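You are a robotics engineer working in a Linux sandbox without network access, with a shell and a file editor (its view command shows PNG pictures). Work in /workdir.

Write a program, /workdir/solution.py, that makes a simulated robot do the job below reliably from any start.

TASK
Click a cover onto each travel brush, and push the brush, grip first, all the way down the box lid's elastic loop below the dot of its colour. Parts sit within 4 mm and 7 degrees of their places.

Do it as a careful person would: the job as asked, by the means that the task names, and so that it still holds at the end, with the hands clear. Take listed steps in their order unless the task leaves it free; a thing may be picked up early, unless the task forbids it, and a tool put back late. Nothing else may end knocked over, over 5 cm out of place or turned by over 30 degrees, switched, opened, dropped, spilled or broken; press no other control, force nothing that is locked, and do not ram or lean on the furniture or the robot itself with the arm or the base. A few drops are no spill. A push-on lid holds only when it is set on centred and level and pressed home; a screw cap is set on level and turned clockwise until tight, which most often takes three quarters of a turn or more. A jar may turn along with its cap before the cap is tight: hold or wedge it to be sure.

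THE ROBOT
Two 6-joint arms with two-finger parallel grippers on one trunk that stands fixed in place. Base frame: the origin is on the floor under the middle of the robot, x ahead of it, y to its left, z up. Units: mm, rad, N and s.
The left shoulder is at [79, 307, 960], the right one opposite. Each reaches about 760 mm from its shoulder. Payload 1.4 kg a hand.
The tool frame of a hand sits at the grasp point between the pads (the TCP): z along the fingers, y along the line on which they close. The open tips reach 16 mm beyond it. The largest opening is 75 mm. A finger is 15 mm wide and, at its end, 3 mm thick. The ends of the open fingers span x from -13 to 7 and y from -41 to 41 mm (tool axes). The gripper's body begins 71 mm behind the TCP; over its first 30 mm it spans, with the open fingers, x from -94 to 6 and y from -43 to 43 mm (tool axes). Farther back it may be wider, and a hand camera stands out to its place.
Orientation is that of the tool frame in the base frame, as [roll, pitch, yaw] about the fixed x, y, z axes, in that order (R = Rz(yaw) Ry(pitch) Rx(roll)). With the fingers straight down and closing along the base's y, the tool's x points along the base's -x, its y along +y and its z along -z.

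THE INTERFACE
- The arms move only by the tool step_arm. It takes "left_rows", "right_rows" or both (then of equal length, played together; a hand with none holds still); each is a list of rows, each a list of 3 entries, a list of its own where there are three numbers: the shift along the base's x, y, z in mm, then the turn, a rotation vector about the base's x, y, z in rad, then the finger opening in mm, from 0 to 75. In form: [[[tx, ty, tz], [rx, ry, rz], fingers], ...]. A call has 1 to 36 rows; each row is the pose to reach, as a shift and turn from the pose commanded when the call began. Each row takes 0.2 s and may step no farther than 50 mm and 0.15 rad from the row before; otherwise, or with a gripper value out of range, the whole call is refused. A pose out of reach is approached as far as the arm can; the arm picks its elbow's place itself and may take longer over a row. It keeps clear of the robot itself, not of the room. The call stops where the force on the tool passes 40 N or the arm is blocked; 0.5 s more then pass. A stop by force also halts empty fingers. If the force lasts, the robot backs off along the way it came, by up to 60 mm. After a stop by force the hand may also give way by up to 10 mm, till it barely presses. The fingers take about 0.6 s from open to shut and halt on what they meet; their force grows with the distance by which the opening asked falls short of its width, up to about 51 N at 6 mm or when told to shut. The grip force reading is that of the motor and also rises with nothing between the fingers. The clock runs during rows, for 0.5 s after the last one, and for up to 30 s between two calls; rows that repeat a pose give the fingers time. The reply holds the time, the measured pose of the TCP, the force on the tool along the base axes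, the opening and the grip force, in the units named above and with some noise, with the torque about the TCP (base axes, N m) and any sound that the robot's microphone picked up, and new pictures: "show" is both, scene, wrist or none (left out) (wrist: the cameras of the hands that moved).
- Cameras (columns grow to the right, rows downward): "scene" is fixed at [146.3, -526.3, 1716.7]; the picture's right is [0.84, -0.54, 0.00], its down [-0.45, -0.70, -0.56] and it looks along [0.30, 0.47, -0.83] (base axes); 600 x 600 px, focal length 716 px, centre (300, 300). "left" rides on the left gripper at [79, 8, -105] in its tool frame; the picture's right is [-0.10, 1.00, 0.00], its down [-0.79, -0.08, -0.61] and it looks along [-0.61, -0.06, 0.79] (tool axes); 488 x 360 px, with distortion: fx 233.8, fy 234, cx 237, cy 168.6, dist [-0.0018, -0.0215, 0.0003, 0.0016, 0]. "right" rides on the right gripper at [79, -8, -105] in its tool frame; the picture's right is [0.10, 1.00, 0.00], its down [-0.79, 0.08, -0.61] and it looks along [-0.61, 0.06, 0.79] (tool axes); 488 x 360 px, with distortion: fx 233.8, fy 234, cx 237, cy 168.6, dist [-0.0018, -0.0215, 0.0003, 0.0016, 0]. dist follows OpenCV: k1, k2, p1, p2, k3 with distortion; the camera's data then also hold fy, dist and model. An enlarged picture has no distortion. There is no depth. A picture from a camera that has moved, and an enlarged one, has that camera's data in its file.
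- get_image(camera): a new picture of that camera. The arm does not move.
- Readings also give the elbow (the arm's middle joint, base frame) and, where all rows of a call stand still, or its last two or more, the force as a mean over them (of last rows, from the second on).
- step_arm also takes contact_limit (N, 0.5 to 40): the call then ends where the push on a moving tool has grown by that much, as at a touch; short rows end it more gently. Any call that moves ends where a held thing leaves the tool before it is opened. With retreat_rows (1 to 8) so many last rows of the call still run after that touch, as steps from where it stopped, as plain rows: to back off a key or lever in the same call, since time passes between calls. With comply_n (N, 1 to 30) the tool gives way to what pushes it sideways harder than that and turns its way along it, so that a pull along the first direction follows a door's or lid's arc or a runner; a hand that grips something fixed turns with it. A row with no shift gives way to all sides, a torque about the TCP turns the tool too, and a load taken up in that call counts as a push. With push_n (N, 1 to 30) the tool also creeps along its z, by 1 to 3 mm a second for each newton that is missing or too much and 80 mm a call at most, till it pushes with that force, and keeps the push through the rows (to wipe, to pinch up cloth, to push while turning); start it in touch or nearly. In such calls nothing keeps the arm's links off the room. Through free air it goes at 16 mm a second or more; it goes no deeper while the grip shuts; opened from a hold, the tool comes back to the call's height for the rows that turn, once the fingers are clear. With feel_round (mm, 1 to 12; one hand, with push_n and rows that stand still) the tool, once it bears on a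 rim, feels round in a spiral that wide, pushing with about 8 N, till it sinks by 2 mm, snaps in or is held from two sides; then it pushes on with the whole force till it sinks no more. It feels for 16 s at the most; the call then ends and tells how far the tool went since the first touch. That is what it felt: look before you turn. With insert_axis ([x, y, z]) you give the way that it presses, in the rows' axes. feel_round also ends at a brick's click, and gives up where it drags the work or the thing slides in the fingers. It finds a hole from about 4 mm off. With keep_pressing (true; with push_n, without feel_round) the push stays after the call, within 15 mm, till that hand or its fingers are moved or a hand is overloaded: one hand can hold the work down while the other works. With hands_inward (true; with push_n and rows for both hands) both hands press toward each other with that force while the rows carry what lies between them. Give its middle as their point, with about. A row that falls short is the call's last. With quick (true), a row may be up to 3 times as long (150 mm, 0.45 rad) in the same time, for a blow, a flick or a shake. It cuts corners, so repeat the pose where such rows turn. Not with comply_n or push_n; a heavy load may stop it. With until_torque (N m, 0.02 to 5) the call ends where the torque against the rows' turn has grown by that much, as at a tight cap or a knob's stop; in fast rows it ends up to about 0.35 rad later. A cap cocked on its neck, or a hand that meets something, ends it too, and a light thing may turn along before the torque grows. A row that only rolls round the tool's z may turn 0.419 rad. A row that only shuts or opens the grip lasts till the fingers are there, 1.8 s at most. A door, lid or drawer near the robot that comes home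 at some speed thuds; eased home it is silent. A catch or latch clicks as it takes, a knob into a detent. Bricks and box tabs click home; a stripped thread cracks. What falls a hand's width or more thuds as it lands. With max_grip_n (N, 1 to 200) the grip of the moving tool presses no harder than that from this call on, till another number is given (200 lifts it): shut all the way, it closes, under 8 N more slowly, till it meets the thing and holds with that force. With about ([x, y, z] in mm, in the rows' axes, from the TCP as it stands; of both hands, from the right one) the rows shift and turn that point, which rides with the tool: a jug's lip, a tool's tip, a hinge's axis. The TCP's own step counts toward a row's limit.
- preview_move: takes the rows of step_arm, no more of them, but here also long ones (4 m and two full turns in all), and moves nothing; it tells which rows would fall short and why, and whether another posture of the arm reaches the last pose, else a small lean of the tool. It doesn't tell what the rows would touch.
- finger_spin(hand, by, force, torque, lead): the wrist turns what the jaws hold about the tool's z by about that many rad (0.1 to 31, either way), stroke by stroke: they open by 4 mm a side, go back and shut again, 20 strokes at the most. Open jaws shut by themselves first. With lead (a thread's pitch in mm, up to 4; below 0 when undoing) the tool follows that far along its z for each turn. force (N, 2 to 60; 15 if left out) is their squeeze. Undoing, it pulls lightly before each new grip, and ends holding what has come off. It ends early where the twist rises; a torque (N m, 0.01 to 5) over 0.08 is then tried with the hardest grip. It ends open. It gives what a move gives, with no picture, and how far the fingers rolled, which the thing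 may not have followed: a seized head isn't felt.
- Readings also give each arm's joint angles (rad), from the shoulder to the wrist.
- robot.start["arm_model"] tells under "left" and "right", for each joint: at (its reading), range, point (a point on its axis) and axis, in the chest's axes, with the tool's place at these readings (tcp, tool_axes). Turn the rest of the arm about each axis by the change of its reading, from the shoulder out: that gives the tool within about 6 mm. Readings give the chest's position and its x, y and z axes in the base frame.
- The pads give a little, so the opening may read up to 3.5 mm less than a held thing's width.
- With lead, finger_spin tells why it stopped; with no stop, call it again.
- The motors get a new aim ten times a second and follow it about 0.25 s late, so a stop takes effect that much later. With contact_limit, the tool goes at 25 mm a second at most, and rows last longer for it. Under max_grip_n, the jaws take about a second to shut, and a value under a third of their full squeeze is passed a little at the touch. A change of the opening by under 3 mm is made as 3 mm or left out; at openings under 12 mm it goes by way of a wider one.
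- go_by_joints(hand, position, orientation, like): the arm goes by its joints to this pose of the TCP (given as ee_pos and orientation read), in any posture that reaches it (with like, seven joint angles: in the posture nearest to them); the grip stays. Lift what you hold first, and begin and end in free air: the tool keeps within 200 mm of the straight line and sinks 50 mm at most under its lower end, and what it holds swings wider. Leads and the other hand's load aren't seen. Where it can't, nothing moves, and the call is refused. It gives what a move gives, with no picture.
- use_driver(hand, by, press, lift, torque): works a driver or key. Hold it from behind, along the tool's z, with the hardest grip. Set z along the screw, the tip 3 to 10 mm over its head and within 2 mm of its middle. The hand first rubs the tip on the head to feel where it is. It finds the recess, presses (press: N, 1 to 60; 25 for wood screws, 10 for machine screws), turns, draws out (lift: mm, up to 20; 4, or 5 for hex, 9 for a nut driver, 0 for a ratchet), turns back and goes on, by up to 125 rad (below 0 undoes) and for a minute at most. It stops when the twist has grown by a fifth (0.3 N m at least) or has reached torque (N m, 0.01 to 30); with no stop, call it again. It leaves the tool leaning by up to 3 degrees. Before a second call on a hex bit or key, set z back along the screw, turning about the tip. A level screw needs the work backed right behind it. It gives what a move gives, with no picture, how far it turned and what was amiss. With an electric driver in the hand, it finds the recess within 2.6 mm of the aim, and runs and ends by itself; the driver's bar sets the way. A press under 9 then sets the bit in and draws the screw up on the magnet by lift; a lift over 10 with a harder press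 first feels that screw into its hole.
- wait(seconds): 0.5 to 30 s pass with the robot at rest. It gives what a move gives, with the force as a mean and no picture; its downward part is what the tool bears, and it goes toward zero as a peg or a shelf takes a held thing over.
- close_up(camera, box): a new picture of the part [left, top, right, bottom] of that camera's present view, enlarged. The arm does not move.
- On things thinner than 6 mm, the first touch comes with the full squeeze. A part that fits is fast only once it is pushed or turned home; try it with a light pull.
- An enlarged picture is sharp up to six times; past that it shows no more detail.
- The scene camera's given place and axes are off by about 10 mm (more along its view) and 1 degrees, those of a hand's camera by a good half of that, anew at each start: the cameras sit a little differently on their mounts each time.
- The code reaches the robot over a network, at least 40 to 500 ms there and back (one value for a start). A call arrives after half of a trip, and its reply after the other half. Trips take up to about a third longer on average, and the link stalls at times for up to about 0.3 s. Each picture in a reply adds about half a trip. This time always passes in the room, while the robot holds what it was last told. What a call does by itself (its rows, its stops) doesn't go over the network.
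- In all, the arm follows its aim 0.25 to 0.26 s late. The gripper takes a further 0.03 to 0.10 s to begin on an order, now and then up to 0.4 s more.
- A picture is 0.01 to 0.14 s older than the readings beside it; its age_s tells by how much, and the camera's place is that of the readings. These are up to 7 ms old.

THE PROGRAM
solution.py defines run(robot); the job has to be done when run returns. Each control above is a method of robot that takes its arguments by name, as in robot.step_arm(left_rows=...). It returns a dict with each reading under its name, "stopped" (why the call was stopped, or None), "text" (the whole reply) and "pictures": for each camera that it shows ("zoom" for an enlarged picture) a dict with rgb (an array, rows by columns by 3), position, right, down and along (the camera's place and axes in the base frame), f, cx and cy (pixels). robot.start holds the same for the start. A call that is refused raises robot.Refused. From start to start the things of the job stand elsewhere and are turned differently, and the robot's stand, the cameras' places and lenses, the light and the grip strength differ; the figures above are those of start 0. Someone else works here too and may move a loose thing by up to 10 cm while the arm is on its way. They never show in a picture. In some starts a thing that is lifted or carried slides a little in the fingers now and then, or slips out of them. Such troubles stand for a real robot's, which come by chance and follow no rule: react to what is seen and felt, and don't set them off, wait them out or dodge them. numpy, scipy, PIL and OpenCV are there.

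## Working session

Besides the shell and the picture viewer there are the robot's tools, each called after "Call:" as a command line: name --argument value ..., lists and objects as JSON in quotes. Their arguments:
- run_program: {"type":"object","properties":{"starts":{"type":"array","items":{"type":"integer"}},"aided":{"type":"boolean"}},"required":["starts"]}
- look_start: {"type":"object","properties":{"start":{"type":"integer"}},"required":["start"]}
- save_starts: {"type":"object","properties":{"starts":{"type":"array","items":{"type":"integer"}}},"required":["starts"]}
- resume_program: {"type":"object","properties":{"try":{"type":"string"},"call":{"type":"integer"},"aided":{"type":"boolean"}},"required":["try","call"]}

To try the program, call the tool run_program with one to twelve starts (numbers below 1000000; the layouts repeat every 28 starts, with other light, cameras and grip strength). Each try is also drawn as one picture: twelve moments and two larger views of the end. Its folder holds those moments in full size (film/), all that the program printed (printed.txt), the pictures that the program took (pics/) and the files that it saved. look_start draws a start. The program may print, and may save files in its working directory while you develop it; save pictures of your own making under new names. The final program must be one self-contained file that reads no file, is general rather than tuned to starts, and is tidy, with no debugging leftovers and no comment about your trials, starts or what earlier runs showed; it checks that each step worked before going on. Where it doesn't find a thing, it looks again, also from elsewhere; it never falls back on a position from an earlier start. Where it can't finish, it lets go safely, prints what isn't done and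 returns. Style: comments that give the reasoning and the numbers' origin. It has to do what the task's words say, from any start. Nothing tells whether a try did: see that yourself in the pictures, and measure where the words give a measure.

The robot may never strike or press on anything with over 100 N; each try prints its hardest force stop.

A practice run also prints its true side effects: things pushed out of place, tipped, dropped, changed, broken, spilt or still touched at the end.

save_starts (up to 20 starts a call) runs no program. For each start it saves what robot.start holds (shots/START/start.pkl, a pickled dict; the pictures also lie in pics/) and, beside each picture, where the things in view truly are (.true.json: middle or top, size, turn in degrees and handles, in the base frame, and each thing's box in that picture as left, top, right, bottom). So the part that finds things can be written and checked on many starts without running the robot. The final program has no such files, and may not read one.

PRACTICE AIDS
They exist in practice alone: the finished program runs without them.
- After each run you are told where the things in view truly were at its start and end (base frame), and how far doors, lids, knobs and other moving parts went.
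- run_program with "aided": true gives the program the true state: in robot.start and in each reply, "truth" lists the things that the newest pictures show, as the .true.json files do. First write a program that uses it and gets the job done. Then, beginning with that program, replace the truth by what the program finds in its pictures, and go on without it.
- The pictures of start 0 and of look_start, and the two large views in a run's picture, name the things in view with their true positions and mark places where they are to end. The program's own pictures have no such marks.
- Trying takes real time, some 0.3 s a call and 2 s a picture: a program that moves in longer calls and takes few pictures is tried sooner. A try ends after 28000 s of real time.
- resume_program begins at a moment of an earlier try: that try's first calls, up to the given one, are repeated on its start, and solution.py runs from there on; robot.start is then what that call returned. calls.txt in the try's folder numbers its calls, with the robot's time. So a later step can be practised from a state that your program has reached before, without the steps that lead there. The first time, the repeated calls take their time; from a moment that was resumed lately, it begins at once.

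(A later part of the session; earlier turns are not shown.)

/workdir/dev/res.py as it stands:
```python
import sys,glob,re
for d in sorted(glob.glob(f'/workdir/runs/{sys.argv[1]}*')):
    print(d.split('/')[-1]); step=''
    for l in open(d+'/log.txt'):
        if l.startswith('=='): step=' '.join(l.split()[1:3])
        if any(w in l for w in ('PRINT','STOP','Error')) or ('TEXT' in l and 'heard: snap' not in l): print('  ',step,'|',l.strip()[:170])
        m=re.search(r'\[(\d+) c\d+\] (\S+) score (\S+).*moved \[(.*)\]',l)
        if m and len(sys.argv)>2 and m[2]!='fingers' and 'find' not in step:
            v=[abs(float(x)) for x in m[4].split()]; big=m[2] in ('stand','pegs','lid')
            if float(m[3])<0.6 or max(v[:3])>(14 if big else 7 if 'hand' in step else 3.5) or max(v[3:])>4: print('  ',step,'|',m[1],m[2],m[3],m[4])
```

Call:
run_program --starts '[1000,2001,30003,40404,55555,65432,123456,700007,888889,999998]'

```text
start 1000: the program ran to its end; ended at 739 s after 438 calls; force stops 0; side effects: none; picture: runs/028_start1000/film.png
truly, at the start (base frame, mm): walnut sketch box middle [290.0, -90.0, 760.0], turned -90.0 degrees; red travel brush middle [361.0, 115.0, 798.0], turned -69.0 degrees; yellow travel brush middle [332.0, 190.0, 799.0], turned -69.0 degrees; green travel brush middle [375.0, 78.0, 800.0], turned -69.0 degrees; blue travel brush middle [346.0, 153.0, 801.0], turned -69.0 degrees; brass travel cover middle [354.0, -260.0, 798.0], turned -88.0 degrees; brass travel cover middle [356.0, -300.0, 798.0], turned -88.0 degrees; brass travel cover middle [357.0, -340.0, 798.0], turned -88.0 degrees; brass travel cover middle [358.0, -379.0, 798.0], turned -88.0 degrees; cover peg block middle [356.0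, -320.0, 759.0], turned -88.0 degrees; blue brush loop middle [432.0, -141.0, 795.0], slid to -0.0 (shut 0.0, open 3.0); drilled brush stand middle [354.0, 134.0, 757.0], turned -69.0 degrees; red brush loop middle [432.0, -39.0, 795.0], slid to -0.0 (shut 0.0, open 3.0); green brush loop middle [432.0, -107.0, 795.0], slid to -0.0 (shut 0.0, open 3.0); yellow brush loop middle [432.0, -73.0, 795.0], slid to -0.0 (shut 0.0, open 3.0); walnut box lid middle [497.0, -90.0, 832.0], turned to 145.0 degrees (shut 0.0, open 145.0)
truly, at the end (base frame, mm): walnut sketch box middle [290.0, -90.0, 760.0], turned -90.0 degrees; red travel brush middle [449.0, -39.0, 805.0], turned -111.0 degrees; yellow travel brush middle [450.0, -73.0, 806.0], turned -111.0 degrees; green travel brush middle [451.0, -107.0, 807.0], turned -106.0 degrees; blue travel brush middle [452.0, -141.0, 807.0], turned -111.0 degrees; brass travel cover middle [480.0, -73.0, 827.0], turned -90.0 degrees; brass travel cover middle [480.0, -141.0, 827.0], turned -86.0 degrees; brass travel cover middle [480.0, -39.0, 827.0], turned -83.0 degrees; brass travel cover middle [480.0, -107.0, 827.0], turned -91.0 degrees; cover peg block middle [357.0, -320.0, 759.0], turned -88.0 degrees; blue brush loop middle [432.0, -141.0, 795.0], slid to 0.1 (shut 0.0, open 3.0); green brush loop middle [432.0, -107.0, 795.0], slid to 0.2 (shut 0.0, open 3.0); label middle [516.0, 495.0, 815.0], turned -90.0 degrees; walnut box lid middle [497.0, -90.0, 832.0], turned to 145.0 degrees (shut 0.0, open 145.0); yellow brush loop middle [432.0, -73.0, 795.0], slid to 0.1 (shut 0.0, open 3.0); drilled brush stand middle [354.0, 134.0, 757.0], turned -69.0 degrees
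truly, parts that move: blue brush loop slides from 0 (shut) to 3 (open) mm: -0 at the start, -0 to 0.4 on the way, 0.1 at the end; red brush loop slides from 0 (shut) to 3 (open) mm: -0 at the start, -0 to 0.5 on the way, 0.1 at the end; green brush loop slides from 0 (shut) to 3 (open) mm: -0 at the start, -0 to 0.8 on the way, 0.2 at the end; yellow brush loop slides from 0 (shut) to 3 (open) mm: -0 at the start, -0 to 0.4 on the way, 0.1 at the end; walnut box lid turns from 0 (shut) to 145 (open) degrees: 145 at the start, 145 to 145 on the way, 145 at the end; third toggle clip turns from 0 (shut) to 115 (open) degrees: 115 at the start, 115 to 115 on the way, 115 at the end; first toggle clip turns from 0 (shut) to 115 (open) degrees: 115 at the start, 115 to 115 on the way, 115 at the end
Done: a covered brush of the right colour was seen at the bottom of each loop.

start 2001: the program ran to its end; ended at 794 s after 513 calls; force stops 0; side effects: none; picture: runs/028_start2001/film.png
truly, at the start (base frame, mm): walnut sketch box middle [390.0, 10.0, 760.0], turned -90.0 degrees; red travel brush middle [444.0, 217.0, 798.0], turned -95.0 degrees; yellow travel brush middle [452.0, 297.0, 799.0], turned -95.0 degrees; green travel brush middle [440.0, 177.0, 800.0], turned -95.0 degrees; blue travel brush middle [448.0, 257.0, 801.0], turned -95.0 degrees; brass travel cover middle [392.0, -170.0, 798.0], turned -68.0 degrees; brass travel cover middle [407.0, -207.0, 798.0], turned -68.0 degrees; brass travel cover middle [422.0, -245.0, 798.0], turned -68.0 degrees; brass travel cover middle [437.0, -282.0, 798.0], turned -68.0 degrees; drilled brush stand middle [446.0, 237.0, 757.0], turned -95.0 degrees; cover peg block middle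 [415.0, -226.0, 759.0], turned -68.0 degrees; red brush loop middle [532.0, 61.0, 795.0], slid to -0.0 (shut 0.0, open 3.0); blue brush loop middle [532.0, -41.0, 795.0], slid to -0.0 (shut 0.0, open 3.0); yellow brush loop middle [532.0, 27.0, 795.0], slid to -0.0 (shut 0.0, open 3.0); green brush loop middle [532.0, -7.0, 795.0], slid to -0.0 (shut 0.0, open 3.0); walnut box lid middle [597.0, 10.0, 832.0], turned to 145.0 degrees (shut 0.0, open 145.0)
truly, at the end (base frame, mm): walnut sketch box middle [390.0, 10.0, 760.0], turned -90.0 degrees; red travel brush middle [549.0, 61.0, 805.0], turned -162.0 degrees; yellow travel brush middle [550.0, 26.0, 806.0], turned -161.0 degrees; green travel brush middle [551.0, -7.0, 806.0], turned -139.0 degrees; blue travel brush middle [552.0, -41.0, 807.0], turned -161.0 degrees; brass travel cover middle [580.0, 26.0, 827.0], turned -93.0 degrees; brass travel cover middle [580.0, -41.0, 827.0], turned -93.0 degrees; brass travel cover middle [580.0, 60.0, 827.0], turned -95.0 degrees; brass travel cover middle [580.0, -8.0, 827.0], turned -82.0 degrees; cover peg block middle [414.0, -226.0, 759.0], turned -69.0 degrees; drilled brush stand middle [446.0, 237.0, 757.0], turned -96.0 degrees; first toggle clip middle [570.0, -545.0, 773.0], turned to 115.0 degrees (shut 0.0, open 115.0); blue brush loop middle [532.0, -41.0, 795.0], slid to 0.1 (shut 0.0, open 3.0); green brush loop middle [532.0, -7.0, 795.0], slid to 0.1 (shut 0.0, open 3.0)
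truly, parts that move: red brush loop slides from 0 (shut) to 3 (open) mm: -0 at the start, -0 to 1.5 on the way, 0.1 at the end; blue brush loop slides from 0 (shut) to 3 (open) mm: -0 at the start, -0 to 1 on the way, 0.1 at the end; yellow brush loop slides from 0 (shut) to 3 (open) mm: -0 at the start, -0 to 1 on the way, 0.1 at the end; green brush loop slides from 0 (shut) to 3 (open) mm: -0 at the start, -0 to 0.8 on the way, 0.1 at the end; walnut box lid turns from 0 (shut) to 145 (open) degrees: 145 at the start, 145 to 145 on the way, 145 at the end; first toggle clip turns from 0 (shut) to 115 (open) degrees: 115 at the start, 115 to 115 on the way, 115 at the end; third toggle clip turns from 0 (shut) to 115 (open) degrees: 115 at the start, 115 to 115 on the way, 115 at the end
Done: a covered brush of the right colour was seen at the bottom of each loop.

start 30003: the program ran to its end; ended at 854 s after 515 calls; force stops 0; side effects: none; picture: runs/028_start30003/film.png
truly, at the start (base frame, mm): walnut sketch box middle [390.0, 10.0, 760.0], turned -90.0 degrees; yellow travel brush middle [444.0, 297.0, 799.0], turned -97.0 degrees; green travel brush middle [429.0, 178.0, 800.0], turned -97.0 degrees; blue travel brush middle [439.0, 257.0, 801.0], turned -97.0 degrees; brass travel cover middle [472.0, -148.0, 798.0], turned -96.0 degrees; brass travel cover middle [468.0, -188.0, 798.0], turned -96.0 degrees; brass travel cover middle [463.0, -228.0, 798.0], turned -96.0 degrees; brass travel cover middle [459.0, -267.0, 798.0], turned -96.0 degrees; drilled brush stand middle [436.0, 237.0, 757.0], turned -97.0 degrees; red brush loop middle [532.0, 61.0, 795.0], slid to -0.0 (shut 0.0, open 3.0); yellow brush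 loop middle [532.0, 27.0, 795.0], slid to -0.0 (shut 0.0, open 3.0); green brush loop middle [532.0, -7.0, 795.0], slid to -0.0 (shut 0.0, open 3.0); blue brush loop middle [532.0, -41.0, 795.0], slid to -0.0 (shut 0.0, open 3.0); walnut box lid middle [597.0, 10.0, 832.0], turned to 145.0 degrees (shut 0.0, open 145.0); first toggle clip middle [570.0, -545.0, 773.0], turned to 115.0 degrees (shut 0.0, open 115.0); cover peg block middle [466.0, -208.0, 759.0], turned -96.0 degrees
truly, at the end (base frame, mm): walnut sketch box middle [390.0, 10.0, 760.0], turned -90.0 degrees; red travel brush middle [549.0, 62.0, 805.0], turned -161.0 degrees; yellow travel brush middle [550.0, 27.0, 806.0], turned -161.0 degrees; green travel brush middle [551.0, -7.0, 806.0], turned -130.0 degrees; blue travel brush middle [552.0, -41.0, 807.0], turned -161.0 degrees; brass travel cover middle [580.0, 27.0, 827.0], turned -91.0 degrees; brass travel cover middle [580.0, -41.0, 827.0], turned -109.0 degrees; brass travel cover middle [580.0, 62.0, 827.0], turned -112.0 degrees; brass travel cover middle [580.0, -8.0, 827.0], turned -103.0 degrees; cover peg block middle [465.0, -208.0, 759.0], turned -96.0 degrees; drilled brush stand middle [436.0, 237.0, 757.0], turned -97.0 degrees; first toggle clip middle [570.0, -545.0, 773.0], turned to 115.0 degrees (shut 0.0, open 115.0); blue brush loop middle [532.0, -41.0, 795.0], slid to 0.1 (shut 0.0, open 3.0); green brush loop middle [532.0, -7.0, 795.0], slid to 0.1 (shut 0.0, open 3.0); label middle [616.0, 595.0, 815.0], turned -90.0 degrees; third toggle clip middle [653.0, -497.0, 773.0], turned to 115.0 degrees (shut 0.0, open 115.0)
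truly, parts that move: red brush loop slides from 0 (shut) to 3 (open) mm: -0 at the start, -0 to 0.8 on the way, 0.1 at the end; yellow brush loop slides from 0 (shut) to 3 (open) mm: -0 at the start, -0 to 0.5 on the way, 0.1 at the end; green brush loop slides from 0 (shut) to 3 (open) mm: -0 at the start, -0 to 0.4 on the way, 0.1 at the end; blue brush loop slides from 0 (shut) to 3 (open) mm: -0 at the start, -0 to 0.4 on the way, 0.1 at the end; walnut box lid turns from 0 (shut) to 145 (open) degrees: 145 at the start, 145 to 145 on the way, 145 at the end; first toggle clip turns from 0 (shut) to 115 (open) degrees: 115 at the start, 115 to 115 on the way, 115 at the end; third toggle clip turns from 0 (shut) to 115 (open) degrees: 115 at the start, 115 to 115 on the way, 115 at the end
Done: a covered brush of the right colour was seen at the bottom of each loop.

start 40404: the program ran to its end; ended at 749 s after 436 calls; force stops 0; side effects: none; picture: runs/028_start40404/film.png
truly, at the start (base frame, mm): walnut sketch box middle [440.0, -140.0, 760.0], turned -90.0 degrees; red travel brush middle [471.0, 75.0, 798.0], turned -80.0 degrees; yellow travel brush middle [456.0, 154.0, 799.0], turned -80.0 degrees; green travel brush middle [478.0, 36.0, 800.0], turned -80.0 degrees; blue travel brush middle [463.0, 114.0, 801.0], turned -80.0 degrees; brass travel cover middle [488.0, -292.0, 798.0], turned -95.0 degrees; brass travel cover middle [485.0, -332.0, 798.0], turned -95.0 degrees; brass travel cover middle [481.0, -372.0, 798.0], turned -95.0 degrees; brass travel cover middle [477.0, -412.0, 798.0], turned -95.0 degrees; cover peg block middle [483.0, -352.0, 759.0], turned -95.0 degrees; label middle [666.0,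 445.0, 815.0], turned -90.0 degrees; drilled brush stand middle [467.0, 95.0, 757.0], turned -80.0 degrees; first toggle clip middle [620.0, -695.0, 773.0], turned to 115.0 degrees (shut 0.0, open 115.0); teal mailer right front ear middle [527.0, 690.0, 741.0], turned to -0.0 degrees (shut 90.0, open 0.0)
truly, at the end (base frame, mm): walnut sketch box middle [440.0, -140.0, 760.0], turned -90.0 degrees; red travel brush middle [599.0, -90.0, 805.0], turned -112.0 degrees; yellow travel brush middle [600.0, -122.0, 806.0], turned -130.0 degrees; green travel brush middle [601.0, -157.0, 807.0], turned -112.0 degrees; blue travel brush middle [602.0, -190.0, 807.0], turned -129.0 degrees; brass travel cover middle [630.0, -122.0, 827.0], turned -105.0 degrees; brass travel cover middle [630.0, -190.0, 827.0], turned -105.0 degrees; brass travel cover middle [630.0, -91.0, 827.0], turned -86.0 degrees; brass travel cover middle [630.0, -158.0, 827.0], turned -89.0 degrees; cover peg block middle [482.0, -352.0, 759.0], turned -95.0 degrees; blue brush loop middle [582.0, -191.0, 795.0], slid to 0.1 (shut 0.0, open 3.0); green brush loop middle [582.0, -157.0, 795.0], slid to 0.1 (shut 0.0, open 3.0); yellow brush loop middle [582.0, -123.0, 795.0], slid to 0.1 (shut 0.0, open 3.0); red brush loop middle [582.0, -89.0, 795.0], slid to 0.1 (shut 0.0, open 3.0); drilled brush stand middle [467.0, 95.0, 757.0], turned -79.0 degrees; walnut box lid middle [647.0, -140.0, 832.0], turned to 145.0 degrees (shut 0.0, open 145.0)
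truly, parts that move: first toggle clip turns from 0 (shut) to 115 (open) degrees: 115 at the start, 115 to 115 on the way, 115 at the end; teal mailer right front ear turns from 90 (shut) to 0 (open) degrees: -0 at the start, -0 to -0 on the way, -0 at the end; red brush loop slides from 0 (shut) to 3 (open) mm: -0 at the start, -0 to 0.6 on the way, 0.1 at the end; blue brush loop slides from 0 (shut) to 3 (open) mm: -0 at the start, -0 to 1.3 on the way, 0.1 at the end; green brush loop slides from 0 (shut) to 3 (open) mm: -0 at the start, -0 to 0.8 on the way, 0.1 at the end; yellow brush loop slides from 0 (shut) to 3 (open) mm: -0 at the start, -0 to 0.6 on the way, 0.1 at the end; walnut box lid turns from 0 (shut) to 145 (open) degrees: 145 at the start, 145 to 145 on the way, 145 at the end; third toggle clip turns from 0 (shut) to 115 (open) degrees: 115 at the start, 115 to 115 on the way, 115 at the end
Done: a covered brush of the right colour was seen at the bottom of each loop.

start 55555: the program ran to its end; ended at 1196 s after 669 calls; force stops 0; side effects: none; picture: runs/028_start55555/film.png
truly, at the start (base frame, mm): walnut sketch box middle [440.0, -40.0, 760.0], turned -90.0 degrees; red travel brush middle [520.0, 174.0, 798.0], turned -82.0 degrees; yellow travel brush middle [509.0, 253.0, 799.0], turned -82.0 degrees; green travel brush middle [526.0, 134.0, 800.0], turned -82.0 degrees; blue travel brush middle [514.0, 213.0, 801.0], turned -82.0 degrees; brass travel cover middle [443.0, -213.0, 798.0], turned -76.0 degrees; brass travel cover middle [453.0, -251.0, 798.0], turned -76.0 degrees; brass travel cover middle [462.0, -290.0, 798.0], turned -76.0 degrees; brass travel cover middle [472.0, -329.0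, 798.0], turned -76.0 degrees; cover peg block middle [458.0, -271.0, 759.0], turned -76.0 degrees; blue brush loop middle [582.0, -91.0, 795.0], slid to -0.0 (shut 0.0, open 3.0); green brush loop middle [582.0, -57.0, 795.0], slid to -0.0 (shut 0.0, open 3.0); yellow brush loop middle [582.0, -23.0, 795.0], slid to -0.0 (shut 0.0, open 3.0); red brush loop middle [582.0, 11.0, 795.0], slid to -0.0 (shut 0.0, open 3.0); walnut box lid middle [647.0, -40.0, 832.0], turned to 145.0 degrees (shut 0.0, open 145.0); drilled brush stand middle [517.0, 194.0, 757.0], turned -82.0 degrees
truly, at the end (base frame, mm): walnut sketch box middle [438.0, -42.0, 760.0], turned -90.0 degrees; red travel brush middle [598.0, 8.0, 805.0], turned -131.0 degrees; yellow travel brush middle [598.0, -25.0, 806.0], turned -131.0 degrees; green travel brush middle [599.0, -59.0, 806.0], turned -131.0 degrees; blue travel brush middle [600.0, -93.0, 807.0], turned -130.0 degrees; brass travel cover middle [629.0, -25.0, 827.0], turned -100.0 degrees; brass travel cover middle [629.0, -93.0, 827.0], turned -100.0 degrees; brass travel cover middle [629.0, 8.0, 827.0], turned -87.0 degrees; brass travel cover middle [629.0, -59.0, 827.0], turned -96.0 degrees; cover peg block middle [458.0, -271.0, 759.0], turned -76.0 degrees; drilled brush stand middle [518.0, 194.0, 757.0], turned -82.0 degrees; blue brush loop middle [580.0, -93.0, 795.0], slid to 0.1 (shut 0.0, open 3.0); green brush loop middle [580.0, -59.0, 795.0], slid to 0.1 (shut 0.0, open 3.0)
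truly, parts that move: blue brush loop slides from 0 (shut) to 3 (open) mm: -0 at the start, -0 to 1.9 on the way, 0.1 at the end; green brush loop slides from 0 (shut) to 3 (open) mm: -0 at the start, -0 to 2 on the way, 0.1 at the end; yellow brush loop slides from 0 (shut) to 3 (open) mm: -0 at the start, -0 to 2.2 on the way, 0.1 at the end; red brush loop slides from 0 (shut) to 3 (open) mm: -0 at the start, -0 to 2.8 on the way, 0.1 at the end; walnut box lid turns from 0 (shut) to 145 (open) degrees: 145 at the start, 145 to 145 on the way, 145 at the end; first toggle clip turns from 0 (shut) to 115 (open) degrees: 115 at the start, 115 to 115 on the way, 115 at the end; third toggle clip turns from 0 (shut) to 115 (open) degrees: 115 at the start, 115 to 115 on the way, 115 at the end
Trouble: the right arm cannot reach
Trouble: the right arm cannot reach
Trouble: the right arm cannot reach
Trouble: the right arm cannot reach
Trouble: the right arm cannot reach
Done: a covered brush of the right colour was seen at the bottom of each loop.

start 65432: the program ran to its end; ended at 770 s after 519 calls; force stops 0; side effects: none; picture: runs/028_start65432/film.png
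truly, at the start (base frame, mm): walnut sketch box middle [390.0, 10.0, 760.0], turned -90.0 degrees; red travel brush middle [431.0, 209.0, 798.0], turned -87.0 degrees; yellow travel brush middle [426.0, 289.0, 799.0], turned -87.0 degrees; green travel brush middle [433.0, 169.0, 800.0], turned -87.0 degrees; blue travel brush middle [429.0, 249.0, 801.0], turned -87.0 degrees; brass travel cover middle [402.0, -150.0, 798.0], turned -81.0 degrees; brass travel cover middle [408.0, -190.0, 798.0], turned -81.0 degrees; brass travel cover middle [414.0, -229.0, 798.0], turned -81.0 degrees; brass travel cover middle [420.0, -269.0, 798.0], turned -81.0 degrees; cover peg block middle [411.0, -209.0, 759.0], turned -81.0 degrees; blue brush loop middle [532.0, -41.0, 795.0], slid to -0.0 (shut 0.0, open 3.0); green brush loop middle [532.0, -7.0, 795.0], slid to -0.0 (shut 0.0, open 3.0); yellow brush loop middle [532.0, 27.0, 795.0], slid to -0.0 (shut 0.0, open 3.0); red brush loop middle [532.0, 61.0, 795.0], slid to -0.0 (shut 0.0, open 3.0); walnut box lid middle [597.0, 10.0, 832.0], turned to 145.0 degrees (shut 0.0, open 145.0); drilled brush stand middle [430.0, 229.0, 757.0], turned -87.0 degrees
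truly, at the end (base frame, mm): walnut sketch box middle [390.0, 10.0, 760.0], turned -90.0 degrees; red travel brush middle [549.0, 60.0, 805.0], turned -132.0 degrees; yellow travel brush middle [550.0, 28.0, 806.0], turned -161.0 degrees; green travel brush middle [551.0, -7.0, 806.0], turned -144.0 degrees; blue travel brush middle [552.0, -41.0, 807.0], turned -160.0 degrees; brass travel cover middle [580.0, 28.0, 827.0], turned -100.0 degrees; brass travel cover middle [580.0, -41.0, 827.0], turned -104.0 degrees; brass travel cover middle [580.0, 60.0, 827.0], turned -94.0 degrees; brass travel cover middle [580.0, -7.0, 827.0], turned -96.0 degrees; cover peg block middle [412.0, -209.0, 759.0], turned -82.0 degrees; drilled brush stand middle [430.0, 229.0, 757.0], turned -86.0 degrees; blue brush loop middle [532.0, -41.0, 795.0], slid to 0.1 (shut 0.0, open 3.0); first toggle clip middle [570.0, -545.0, 773.0], turned to 115.0 degrees (shut 0.0, open 115.0); green brush loop middle [532.0, -7.0, 795.0], slid to 0.2 (shut 0.0, open 3.0)
truly, parts that move: blue brush loop slides from 0 (shut) to 3 (open) mm: -0 at the start, -0 to 0.8 on the way, 0.1 at the end; green brush loop slides from 0 (shut) to 3 (open) mm: -0 at the start, -0 to 0.9 on the way, 0.2 at the end; yellow brush loop slides from 0 (shut) to 3 (open) mm: -0 at the start, -0 to 0.4 on the way, 0.1 at the end; red brush loop slides from 0 (shut) to 3 (open) mm: -0 at the start, -0 to 0.6 on the way, 0.1 at the end; walnut box lid turns from 0 (shut) to 145 (open) degrees: 145 at the start, 145 to 145 on the way, 145 at the end; first toggle clip turns from 0 (shut) to 115 (open) degrees: 115 at the start, 115 to 115 on the way, 115 at the end; third toggle clip turns from 0 (shut) to 115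 (open) degrees: 115 at the start, 115 to 115 on the way, 115 at the end
Done: a covered brush of the right colour was seen at the bottom of each loop.

start 123456: the program ran to its end; ended at 983 s after 519 calls; force stops 0; side effects: none; picture: runs/028_start123456/film.png
truly, at the start (base frame, mm): walnut sketch box middle [390.0, 10.0, 760.0], turned -90.0 degrees; red travel brush middle [425.0, 225.0, 798.0], turned -96.0 degrees; yellow travel brush middle [433.0, 305.0, 799.0], turned -96.0 degrees; green travel brush middle [421.0, 186.0, 800.0], turned -96.0 degrees; blue travel brush middle [429.0, 265.0, 801.0], turned -96.0 degrees; brass travel cover middle [476.0, -165.0, 798.0], turned -101.0 degrees; brass travel cover middle [469.0, -204.0, 798.0], turned -101.0 degrees; brass travel cover middle [461.0, -243.0, 798.0], turned -101.0 degrees; brass travel cover middle [454.0, -283.0, 798.0], turned -101.0 degrees; drilled brush stand middle [427.0, 245.0, 757.0], turned -96.0 degrees; blue brush loop middle [532.0, -41.0, 795.0], slid to -0.0 (shut 0.0, open 3.0); green brush loop middle [532.0, -7.0, 795.0], slid to -0.0 (shut 0.0, open 3.0); cover peg block middle [465.0, -224.0, 759.0], turned -101.0 degrees; yellow brush loop middle [532.0, 27.0, 795.0], slid to -0.0 (shut 0.0, open 3.0); walnut box lid middle [597.0, 10.0, 832.0], turned to 145.0 degrees (shut 0.0, open 145.0)
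truly, at the end (base frame, mm): walnut sketch box middle [390.0, 10.0, 760.0], turned -90.0 degrees; red travel brush middle [549.0, 61.0, 805.0], turned -161.0 degrees; yellow travel brush middle [550.0, 27.0, 806.0], turned -162.0 degrees; green travel brush middle [551.0, -7.0, 806.0], turned -130.0 degrees; blue travel brush middle [552.0, -41.0, 807.0], turned -161.0 degrees; brass travel cover middle [581.0, 26.0, 827.0], turned -95.0 degrees; brass travel cover middle [581.0, -41.0, 827.0], turned -97.0 degrees; brass travel cover middle [581.0, 60.0, 827.0], turned -111.0 degrees; brass travel cover middle [581.0, -8.0, 827.0], turned -103.0 degrees; cover peg block middle [465.0, -224.0, 759.0], turned -101.0 degrees; drilled brush stand middle [427.0, 245.0, 757.0], turned -96.0 degrees; blue brush loop middle [532.0, -41.0, 795.0], slid to 0.1 (shut 0.0, open 3.0); first toggle clip middle [570.0, -545.0, 773.0], turned to 115.0 degrees (shut 0.0, open 115.0); green brush loop middle [532.0, -7.0, 795.0], slid to 0.1 (shut 0.0, open 3.0)
truly, parts that move: blue brush loop slides from 0 (shut) to 3 (open) mm: -0 at the start, -0 to 0.6 on the way, 0.1 at the end; green brush loop slides from 0 (shut) to 3 (open) mm: -0 at the start, -0 to 0.8 on the way, 0.1 at the end; yellow brush loop slides from 0 (shut) to 3 (open) mm: -0 at the start, -0 to 0.2 on the way, 0.1 at the end; walnut box lid turns from 0 (shut) to 145 (open) degrees: 145 at the start, 145 to 145 on the way, 145 at the end; red brush loop slides from 0 (shut) to 3 (open) mm: -0 at the start, -0 to 0.8 on the way, 0.1 at the end; first toggle clip turns from 0 (shut) to 115 (open) degrees: 115 at the start, 115 to 115 on the way, 115 at the end; third toggle clip turns from 0 (shut) to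 115 (open) degrees: 115 at the start, 115 to 115 on the way, 115 at the end
Trouble: the cover's mouth missed the brush's tip
Done: a covered brush of the right colour was seen at the bottom of each loop.

start 700007: the program ran to its end; ended at 763 s after 453 calls; force stops 0; side effects: none; picture: runs/028_start700007/film.png
truly, at the start (base frame, mm): walnut sketch box middle [340.0, -140.0, 760.0], turned -90.0 degrees; red travel brush middle [364.0, 61.0, 798.0], turned -101.0 degrees; yellow travel brush middle [380.0, 139.0, 799.0], turned -101.0 degrees; green travel brush middle [356.0, 22.0, 800.0], turned -101.0 degrees; blue travel brush middle [372.0, 100.0, 801.0], turned -101.0 degrees; brass travel cover middle [367.0, -293.0, 798.0], turned -87.0 degrees; brass travel cover middle [369.0, -332.0, 798.0], turned -87.0 degrees; brass travel cover middle [372.0, -372.0, 798.0], turned -87.0 degrees; brass travel cover middle [374.0, -412.0, 798.0], turned -87.0 degrees; drilled brush stand middle [368.0, 80.0, 757.0], turned -101.0 degrees; cover peg block middle [370.0, -352.0, 759.0], turned -87.0 degrees; red brush loop middle [482.0, -89.0, 795.0], slid to -0.0 (shut 0.0, open 3.0); blue brush loop middle [482.0, -191.0, 795.0], slid to -0.0 (shut 0.0, open 3.0); green brush loop middle [482.0, -157.0, 795.0], slid to -0.0 (shut 0.0, open 3.0); yellow brush loop middle [482.0, -123.0, 795.0], slid to -0.0 (shut 0.0, open 3.0); walnut box lid middle [547.0, -140.0, 832.0], turned to 145.0 degrees (shut 0.0, open 145.0)
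truly, at the end (base frame, mm): walnut sketch box middle [340.0, -140.0, 760.0], turned -90.0 degrees; red travel brush middle [499.0, -88.0, 805.0], turned -131.0 degrees; yellow travel brush middle [500.0, -123.0, 806.0], turned -130.0 degrees; green travel brush middle [501.0, -157.0, 807.0], turned -118.0 degrees; blue travel brush middle [502.0, -191.0, 807.0], turned -131.0 degrees; brass travel cover middle [530.0, -123.0, 827.0], turned -85.0 degrees; brass travel cover middle [530.0, -191.0, 827.0], turned -96.0 degrees; brass travel cover middle [530.0, -89.0, 827.0], turned -50.0 degrees; brass travel cover middle [530.0, -157.0, 827.0], turned -70.0 degrees; cover peg block middle [370.0, -352.0, 759.0], turned -86.0 degrees; blue brush loop middle [482.0, -191.0, 795.0], slid to 0.1 (shut 0.0, open 3.0); green brush loop middle [482.0, -157.0, 795.0], slid to 0.2 (shut 0.0, open 3.0); yellow brush loop middle [482.0, -123.0, 795.0], slid to 0.1 (shut 0.0, open 3.0); label middle [566.0, 445.0, 815.0], turned -90.0 degrees; walnut box lid middle [547.0, -140.0, 832.0], turned to 145.0 degrees (shut 0.0, open 145.0); red brush loop middle [482.0, -89.0, 795.0], slid to 0.1 (shut 0.0, open 3.0)
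truly, parts that move: red brush loop slides from 0 (shut) to 3 (open) mm: -0 at the start, -0 to 1 on the way, 0.1 at the end; blue brush loop slides from 0 (shut) to 3 (open) mm: -0 at the start, -0 to 0.8 on the way, 0.1 at the end; green brush loop slides from 0 (shut) to 3 (open) mm: -0 at the start, -0 to 1.1 on the way, 0.2 at the end; yellow brush loop slides from 0 (shut) to 3 (open) mm: -0 at the start, -0 to 1 on the way, 0.1 at the end; walnut box lid turns from 0 (shut) to 145 (open) degrees: 145 at the start, 145 to 145 on the way, 145 at the end; first toggle clip turns from 0 (shut) to 115 (open) degrees: 115 at the start, 115 to 115 on the way, 115 at the end; third toggle clip turns from 0 (shut) to 115 (open) degrees: 115 at the start, 115 to 115 on the way, 115 at the end
Done: a covered brush of the right colour was seen at the bottom of each loop.

start 888889: the program ran to its end; ended at 688 s after 446 calls; force stops 0; side effects: none; picture: runs/028_start888889/film.png
truly, at the start (base frame, mm): walnut sketch box middle [340.0, -140.0, 760.0], turned -90.0 degrees; red travel brush middle [395.0, 63.0, 798.0], turned -77.0 degrees; yellow travel brush middle [378.0, 141.0, 799.0], turned -77.0 degrees; green travel brush middle [404.0, 24.0, 800.0], turned -77.0 degrees; blue travel brush middle [386.0, 102.0, 801.0], turned -77.0 degrees; brass travel cover middle [349.0, -319.0, 798.0], turned -86.0 degrees; brass travel cover middle [352.0, -359.0, 798.0], turned -86.0 degrees; brass travel cover middle [355.0, -399.0, 798.0], turned -86.0 degrees; brass travel cover middle [358.0, -439.0, 798.0], turned -86.0 degrees; cover peg block middle [353.0, -379.0, 759.0], turned -86.0 degrees; label middle [566.0, 445.0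, 815.0], turned -90.0 degrees; label feeder middle [616.0, 445.0, 777.0], turned -90.0 degrees; drilled brush stand middle [391.0, 82.0, 757.0], turned -77.0 degrees; teal mailer right inner wall middle [510.0, 623.0, 741.0], turned to 0.0 degrees (shut 90.0, open 0.0); teal mailer right front ear middle [427.0, 690.0, 741.0], turned to -0.0 degrees (shut 90.0, open 0.0); teal mailer right wall top middle [510.0, 653.0, 741.0], turned to 0.0 degrees (shut 90.0, open 0.0)
truly, at the end (base frame, mm): walnut sketch box middle [340.0, -140.0, 760.0], turned -90.0 degrees; red travel brush middle [499.0, -89.0, 805.0], turned -112.0 degrees; yellow travel brush middle [500.0, -122.0, 806.0], turned -120.0 degrees; green travel brush middle [501.0, -157.0, 807.0], turned -111.0 degrees; blue travel brush middle [502.0, -191.0, 807.0], turned -111.0 degrees; brass travel cover middle [530.0, -122.0, 827.0], turned -96.0 degrees; brass travel cover middle [530.0, -191.0, 827.0], turned -77.0 degrees; brass travel cover middle [530.0, -89.0, 827.0], turned -78.0 degrees; brass travel cover middle [530.0, -157.0, 827.0], turned -74.0 degrees; cover peg block middle [353.0, -379.0, 759.0], turned -86.0 degrees; blue brush loop middle [482.0, -191.0, 795.0], slid to 0.1 (shut 0.0, open 3.0); green brush loop middle [482.0, -157.0, 795.0], slid to 0.1 (shut 0.0, open 3.0); yellow brush loop middle [482.0, -123.0, 795.0], slid to 0.2 (shut 0.0, open 3.0); walnut box lid middle [547.0, -140.0, 832.0], turned to 145.0 degrees (shut 0.0, open 145.0); red brush loop middle [482.0, -89.0, 795.0], slid to 0.1 (shut 0.0, open 3.0); label middle [566.0, 445.0, 815.0], turned -90.0 degrees
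truly, parts that move: teal mailer right inner wall turns from 90 (shut) to 0 (open) degrees: 0 at the start, 0 to 0 on the way, 0 at the end; teal mailer right front ear turns from 90 (shut) to 0 (open) degrees: -0 at the start, -0 to -0 on the way, -0 at the end; teal mailer right wall top turns from 90 (shut) to 0 (open) degrees: 0 at the start, 0 to 0 on the way, 0 at the end; red brush loop slides from 0 (shut) to 3 (open) mm: -0 at the start, -0 to 0.8 on the way, 0.1 at the end; yellow brush loop slides from 0 (shut) to 3 (open) mm: -0 at the start, -0 to 0.6 on the way, 0.2 at the end; first toggle clip turns from 0 (shut) to 115 (open) degrees: 115 at the start, 115 to 115 on the way, 115 at the end; green brush loop slides from 0 (shut) to 3 (open) mm: -0 at the start, -0 to 0.8 on the way, 0.1 at the end; blue brush loop slides from 0 (shut) to 3 (open) mm: -0 at the start, -0 to 0.8 on the way, 0.1 at the end
Done: a covered brush of the right colour was seen at the bottom of each loop.

start 999998: the program ran to its end; ended at 767 s after 475 calls; force stops 0; side effects: none; picture: runs/028_start999998/film.png
truly, at the start (base frame, mm): walnut sketch box middle [340.0, 10.0, 760.0], turned -90.0 degrees; red travel brush middle [405.0, 229.0, 798.0], turned -68.0 degrees; yellow travel brush middle [375.0, 303.0, 799.0], turned -68.0 degrees; green travel brush middle [420.0, 191.0, 800.0], turned -68.0 degrees; blue travel brush middle [390.0, 266.0, 801.0], turned -68.0 degrees; brass travel cover middle [373.0, -164.0, 798.0], turned -86.0 degrees; brass travel cover middle [376.0, -204.0, 798.0], turned -86.0 degrees; brass travel cover middle [379.0, -243.0, 798.0], turned -86.0 degrees; brass travel cover middle [383.0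, -283.0, 798.0], turned -86.0 degrees; blue brush loop middle [482.0, -41.0, 795.0], slid to -0.0 (shut 0.0, open 3.0); cover peg block middle [378.0, -224.0, 759.0], turned -86.0 degrees; red brush loop middle [482.0, 61.0, 795.0], slid to -0.0 (shut 0.0, open 3.0); green brush loop middle [482.0, -7.0, 795.0], slid to -0.0 (shut 0.0, open 3.0); drilled brush stand middle [398.0, 247.0, 757.0], turned -68.0 degrees; yellow brush loop middle [482.0, 27.0, 795.0], slid to -0.0 (shut 0.0, open 3.0); walnut box lid middle [547.0, 10.0, 832.0], turned to 145.0 degrees (shut 0.0, open 145.0)
truly, at the end (base frame, mm): walnut sketch box middle [340.0, 10.0, 760.0], turned -90.0 degrees; red travel brush middle [499.0, 61.0, 805.0], turned -129.0 degrees; yellow travel brush middle [500.0, 27.0, 806.0], turned -131.0 degrees; green travel brush middle [501.0, -7.0, 807.0], turned -116.0 degrees; blue travel brush middle [502.0, -41.0, 807.0], turned -129.0 degrees; brass travel cover middle [530.0, 27.0, 827.0], turned -107.0 degrees; brass travel cover middle [530.0, -41.0, 827.0], turned -110.0 degrees; brass travel cover middle [530.0, 61.0, 827.0], turned -104.0 degrees; brass travel cover middle [530.0, -8.0, 827.0], turned -104.0 degrees; cover peg block middle [379.0, -223.0, 759.0], turned -86.0 degrees; drilled brush stand middle [398.0, 247.0, 757.0], turned -68.0 degrees; blue brush loop middle [482.0, -41.0, 795.0], slid to 0.1 (shut 0.0, open 3.0); first toggle clip middle [520.0, -545.0, 773.0], turned to 115.0 degrees (shut 0.0, open 115.0); green brush loop middle [482.0, -7.0, 795.0], slid to 0.2 (shut 0.0, open 3.0); label middle [566.0, 595.0, 815.0], turned -90.0 degrees; third toggle clip middle [603.0, -497.0, 773.0], turned to 115.0 degrees (shut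 0.0, open 115.0)
truly, parts that move: blue brush loop slides from 0 (shut) to 3 (open) mm: -0 at the start, -0 to 0.6 on the way, 0.1 at the end; red brush loop slides from 0 (shut) to 3 (open) mm: -0 at the start, -0 to 0.6 on the way, 0.1 at the end; green brush loop slides from 0 (shut) to 3 (open) mm: -0 at the start, -0 to 0.3 on the way, 0.2 at the end; yellow brush loop slides from 0 (shut) to 3 (open) mm: -0 at the start, -0 to 0.5 on the way, 0.1 at the end; walnut box lid turns from 0 (shut) to 145 (open) degrees: 145 at the start, 145 to 145 on the way, 145 at the end; first toggle clip turns from 0 (shut) to 115 (open) degrees: 115 at the start, 115 to 115 on the way, 115 at the end; third toggle clip turns from 0 (shut) to 115 (open) degrees: 115 at the start, 115 to 115 on the way, 115 at the end
Done: a covered brush of the right colour was seen at the bottom of each loop.
```

```bash
cd /workdir; python3 dev/res.py 028 x | cut -c1-150
```

```text
028_start1000
   approach c89 | 035 covered 0.71  0.8 -4.9 -1.8  0.5 -0.3 -0. 
   approach c195 | 067 covered 0.71  0.1 -4.2 -1.1  0.2 -0.2 -0. 
   approach c295 | 098 covered 0.72 -0.6 -4.5 -1.7  0.4 -0.2 -0. 
   approach c398 | 130 covered 0.72 -0.3 -4.1 -1.5  0.4 -0.1 -0. 
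   finish c437 | PRINT c438 Done: a covered brush of the right colour was seen at the bottom of each loop.
028_start123456
   take_cover c58 | 027 covered 0.53 -0. -0.  0. -0. -0.  0.
   approach c103 | 038 covered 0.71  1.5 -2.6 -4.1  0.  -0.4  0. 
   take_cover c186 | 066 covered 0.50  0.  0.  0. -0. -0.  0.
   approach c236 | 077 covered 0.73  0.1 -2.4 -3.7  0.3 -0.1 -0. 
   take_cover c315 | 104 covered 0.51 -0. -0.  0.  0. -0. -0.
   approach c358 | 115 covered 0.73  1.3 -2.8 -4.6  0.5 -0.  -0. 
   set_cover c416 | PRINT c426 Trouble: the cover's mouth missed the brush's tip
   finish c518 | PRINT c519 Done: a covered brush of the right colour was seen at the bottom of each loop.
028_start2001
   take_cover c57 | 026 covered 0.48  0. -0.  0. -0. -0.  0.
   take_cover c186 | 063 covered 0.47  0.   0.1  0.  -0.1  0.   0. 
   take_cover c316 | 101 covered 0.47  0. -0.  0.  0. -0. -0.
   finish c512 | PRINT c513 Done: a covered brush of the right colour was seen at the bottom of each loop.
028_start30003
   take_cover c65 | 029 covered 0.54  0. -0.  0. -0.  0.  0.
   take_cover c193 | 067 covered 0.54  0.   0.1 -0.  -0.1  0.   0. 
   take_cover c321 | 109 covered 0.48  0. -0.  0. -0.  0. -0.
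   finish c514 | PRINT c515 Done: a covered brush of the right colour was seen at the bottom of each loop.
028_start40404
   set_cover c45 | 019 stand 0.85 14.1  3.7  1.4  1.   0.   0.4
   finish c435 | PRINT c436 Done: a covered brush of the right colour was seen at the bottom of each loop.
028_start55555
   take_cover c69 | 027 covered 0.48  0.  -0.   0.   0.1 -0.  -0. 
   approach c119 | 038 covered 0.70  1.4  0.3 -3.8  0.4 -0.1 -0. 
   take_cover c188 | 064 covered 0.49  0. -0.  0.  0. -0. -0.
   take_cover c311 | 101 covered 0.49  0.  -0.   0.   0.1 -0.  -0. 
   approach c510 | 155 covered 0.60   1.4   0.5 -11.7  -0.1   0.4   0. 
   approach c510 | 156 covered 0.59 -0.2 -0.3 -4.7  0.   0.  -0. 
   approach c510 | 157 covered 0.58 -0.  -0.2 -7.9  0.  -0.1 -0. 
   approach c510 | 158 covered 0.72 -0.3  0.2 -6.6 -0.1 -0.2  0. 
   approach c510 | 160 covered 0.80  1.   0.  -0.1 -0.1 -7.4 -0. 
   push_in c538 | PRINT c541 Trouble: the right arm cannot reach
   push_in c552 | PRINT c556 Trouble: the right arm cannot reach
   push_in c567 | PRINT c571 Trouble: the right arm cannot reach
   push_in c582 | PRINT c586 Trouble: the right arm cannot reach
   push_in c597 | PRINT c601 Trouble: the right arm cannot reach
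   search c619 | 202 cover 0.66  0.8  4.  -3.   0.5 -0.   0. 
   search c619 | 203 cover 0.65  1.5 -3.9  3.1  1.1  0.  -0. 
   search c619 | 204 covered 0.72  0.9  3.9 -3.   0.1 -0.   0. 
   search c619 | 205 covered 0.55  0.5 -4.2 26.3 -0.2 -0.   0. 
   finish c668 | PRINT c669 Done: a covered brush of the right colour was seen at the bottom of each loop.
028_start65432
   set_cover c41 | 017 stand 0.84 -14.9  15.4   1.9   0.7   0.1   1.1
   take_cover c64 | 026 covered 0.48  0.  0. -0. -0. -0. -0.
   take_cover c184 | 063 covered 0.49  0.   0.   0.  -0.1  0.  -0. 
   take_cover c305 | 101 covered 0.50  0.  0.  0. -0.  0. -0.
   finish c518 | PRINT c519 Done: a covered brush of the right colour was seen at the bottom of each loop.
028_start700007
   finish c452 | PRINT c453 Done: a covered brush of the right colour was seen at the bottom of each loop.
028_start888889
   finish c445 | PRINT c446 Done: a covered brush of the right colour was seen at the bottom of each loop.
028_start999998
   take_cover c58 | 026 covered 0.51  0.   0.1 -0.  -0.1  0.  -0. 
   take_cover c182 | 063 covered 0.50  0.   0.1 -0.  -0.1 -0.  -0. 
   take_cover c305 | 097 covered 0.77 0.1 1.1 1.4 5.8 2.9 0. 
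   finish c474 | PRINT c475 Done: a covered brush of the right colour was seen at the bottom of each loop.
```

```bash
cd /workdir; cp -r src src_ctx6a; cp solution.py /tmp/solution_028.py; cd runs/028_start55555; grep -n "== " log.txt | sed -n '1,200p' | awk -F: '{printf "%s:%s | ", $1, $2} NR%3==0{print ""}' | tail -18; echo; grep -n "push aim" log.txt | cut -c1-140
```

```text
161:== set_cover c206 t358.9 left cc-- bbb- --h- | 174:== click c222 t383.8 2 cc-- bbb- --h- | 188:== hand_over c233 t398.5 left cc-- bb-- --h- | 
191:== approach c235 t404.1 right covered 90 cc-- bb-- --h- | 197:== push_in c246 t427.1 cc-- bb-- --h- | 214:== take_stock c272 t468.7 lid cc-- bb-- --h- | 
219:== fetch_cover c274 t472.1 cc-- bb-- h-h- | 233:== set_cover c288 t497.1 right c--- bb-- h-h- | 245:== take_cover c311 t536.5 c--- Cb-- h-h- | 
260:== set_cover c328 t565.5 left c--- bb-- h-h- | 273:== click c346 t592.2 1 c--- bb-- h-h- | 287:== hand_over c357 t606.8 left c--- b--- h-h- | 
290:== approach c359 t612.6 right covered 90 c--- b--- h-h- | 296:== push_in c373 t640.6 c--- b--- h-h- | 314:== take_stock c407 t692.9 lid c--- b--- h-h- | 
320:== fetch_cover c409 t697.0 c--- b--- h-hh | 334:== set_cover c424 t722.3 right ---- b--- h-hh | 346:== take_cover c445 t759.4 ---- C--- h-hh | 
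352:== click c457 t782.8 0 ---- b--- h-hh | 366:== hand_over c468 t797.4 left ---- ---- h-hh | 369:== approach c470 t803.1 right covered 90 ---- ---- h-hh | 
375:== push_in c483 t828.8 ---- ---- h-hh | 392:== take_stock c508 t869.3 lid ---- ---- h-hh | 398:== take_out c510 t873.0 0 ---- ---- ahhh | 
399:== approach c510 t873.0 right covered 70 ---- ---- ahhh | 408:== push_in c538 t912.5 ---- ---- -hhh | 414:== regroup c544 t916.5 ---- ---- -hhh | 
415:== take_stock c546 t921.5 stand ---- ---- -hhh | 418:== take_stock c549 t930.1 lid ---- ---- -hhh | 425:== push_in c552 t936.8 ---- ---- -hh- | 
431:== regroup c559 t949.2 ---- ---- -hh- | 432:== take_stock c561 t954.2 stand ---- ---- -hh- | 435:== take_stock c564 t963.2 lid ---- ---- -hh- | 
443:== push_in c567 t969.9 ---- ---- -hhh | 449:== regroup c574 t982.6 ---- ---- -hhh | 450:== take_stock c576 t987.7 stand ---- ---- -hhh | 
453:== take_stock c579 t996.5 lid ---- ---- -hhh | 460:== push_in c582 t1003.2 ---- ---- -hha | 466:== regroup c589 t1015.9 ---- ---- -hha | 
467:== take_stock c591 t1020.9 stand ---- ---- -hha | 470:== take_stock c594 t1029.9 lid ---- ---- -hha | 478:== push_in c597 t1036.5 ---- ---- -hhh | 
484:== regroup c604 t1049.2 ---- ---- -hhh | 485:== take_stock c606 t1054.2 stand ---- ---- -hhh | 488:== take_stock c609 t1062.6 lid ---- ---- -hhh | 
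496:== lay_down c612 t1069.2 right ---- ---- -hhh | 497:== take_stock c617 t1092.3 pegs ---- ---- -hhh | 500:== search c619 t1099.5 ---- ---- -hhh | 
505:== pick_up c623 t1109.6 covered ---- ---- -hhh | 506:== approach c623 t1109.6 right covered 70 ---- ---- -hhh | 513:== push_in c632 t1127.3 ---- ---- -hhh | 
531:== take_stock c666 t1186.6 lid ---- ---- -hhh | 538:== finish c668 t1190.0 ---- ---- hhhh | 
110:      c146 push aim [36.  17.  -4.3] at [36.5 16.1 -5.5] F [ 8.  6. -6.]
111:      c147 push aim [27.5 17.  -4.3] at [34.7 16.4 -5.1] F [ 8.  5. -6.]
112:      c148 push aim [10.7 17.  -4.3] at [28.2 18.4 -5.3] F [ 5.  2. -5.]
113:      c149 push aim [-5.9 17.  -4.3] at [ 5.7 19.  -6.4] F [ 9.  3. -6.]
114:      c150 push aim [-6.5 17.  -4.3] at [ 5.3 19.  -6.3] F [ 7.  4. -6.]
115:      c151 push aim [-6.6 17.  -4.3] at [ 5.3 19.  -6.2] F [ 4.  0. -2.]
208:      c264 push aim [ 36.  -51.   -6.8] at [ 35.6 -52.2  -8.3] F [ 9.  4. -6.]
209:      c265 push aim [ 28.  -51.   -6.7] at [ 30.1 -50.3  -8.5] F [ 8.  4. -5.]
210:      c266 push aim [ 15.9 -51.   -6.7] at [ 17.5 -50.1  -8.8] F [ 8.  3. -6.]
211:      c267 push aim [  6.5 -51.   -6.7] at [  9.5 -50.1  -8.8] F [ 6.  3. -4.]
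212:      c268 push aim [  2.1 -51.   -6.7] at [  6.5 -49.9  -8.7] F [ 7.  3. -6.]
213:      c269 push aim [  0.6 -51.   -6.8] at [  5.4 -50.4  -6.6] F [ 9.  3. -6.]
308:      c399 push aim [36.  51.  -5.4] at [32.9 52.1 -8. ] F [ 8.  6. -6.]
309:      c400 push aim [28.  51.  -5.4] at [31.1 52.2 -8.1] F [ 8.  6. -6.]
310:      c401 push aim [14.9 51.  -5.4] at [19.4 53.2 -8.6] F [ 7.  4. -5.]
311:      c402 push aim [ 3.6 51.  -5.4] at [ 7.9 52.8 -7.3] F [ 8.  6. -6.]
312:      c403 push aim [ 0.8 51.  -5.4] at [ 5.9 52.6 -6.2] F [ 9.  7. -6.]
313:      c404 push aim [-0.  51.  -5.4] at [ 5.8 52.8 -6.1] F [ 6.  5. -4.]
386:      c500 push aim [ 36. -17.  -6.] at [ 37.6 -18.3  -7.5] F [ 8.  5. -4.]
387:      c501 push aim [ 26.4 -17.   -6. ] at [ 28.9 -15.8  -8.8] F [ 8.  4. -5.]
388:      c502 push aim [ 15.6 -17.   -6. ] at [ 14.  -15.7  -8.3] F [ 8.  4. -6.]
389:      c503 push aim [  8.1 -17.   -6. ] at [ 10.1 -15.9  -7.3] F [ 8.  4. -5.]
390:      c504 push aim [  3.1 -17.   -6. ] at [  7.6 -15.9  -7.8] F [ 8.  3. -6.]
391:      c505 push aim [  0.6 -17.   -6. ] at [  6.9 -15.9  -7.3] F [ 7.  3. -5.]
525:      c658 push aim [ 36.  -51.   -5.6] at [ 37.6 -50.2  -9. ] F [ 9.  4. -7.]
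526:      c659 push aim [ 26.4 -51.   -5.6] at [ 36.7 -49.3  -9.2] F [ 7.  4. -7.]
527:      c660 push aim [  7.7 -51.   -5.6] at [ 24.  -48.7  -8.7] F [ 4.  1. -5.]
528:      c661 push aim [ -5.9 -51.   -5.6] at [  4.7 -48.8  -9.6] F [ 6.  3. -7.]
529:      c662 push aim [ -5.5 -51.   -5.6] at [  4.  -48.9  -9.2] F [ 3.  1. -5.]
530:      c663 push aim [ -4.4 -51.   -5.6] at [  3.9 -48.7  -9.1] F [-3. -2.  0.]
```

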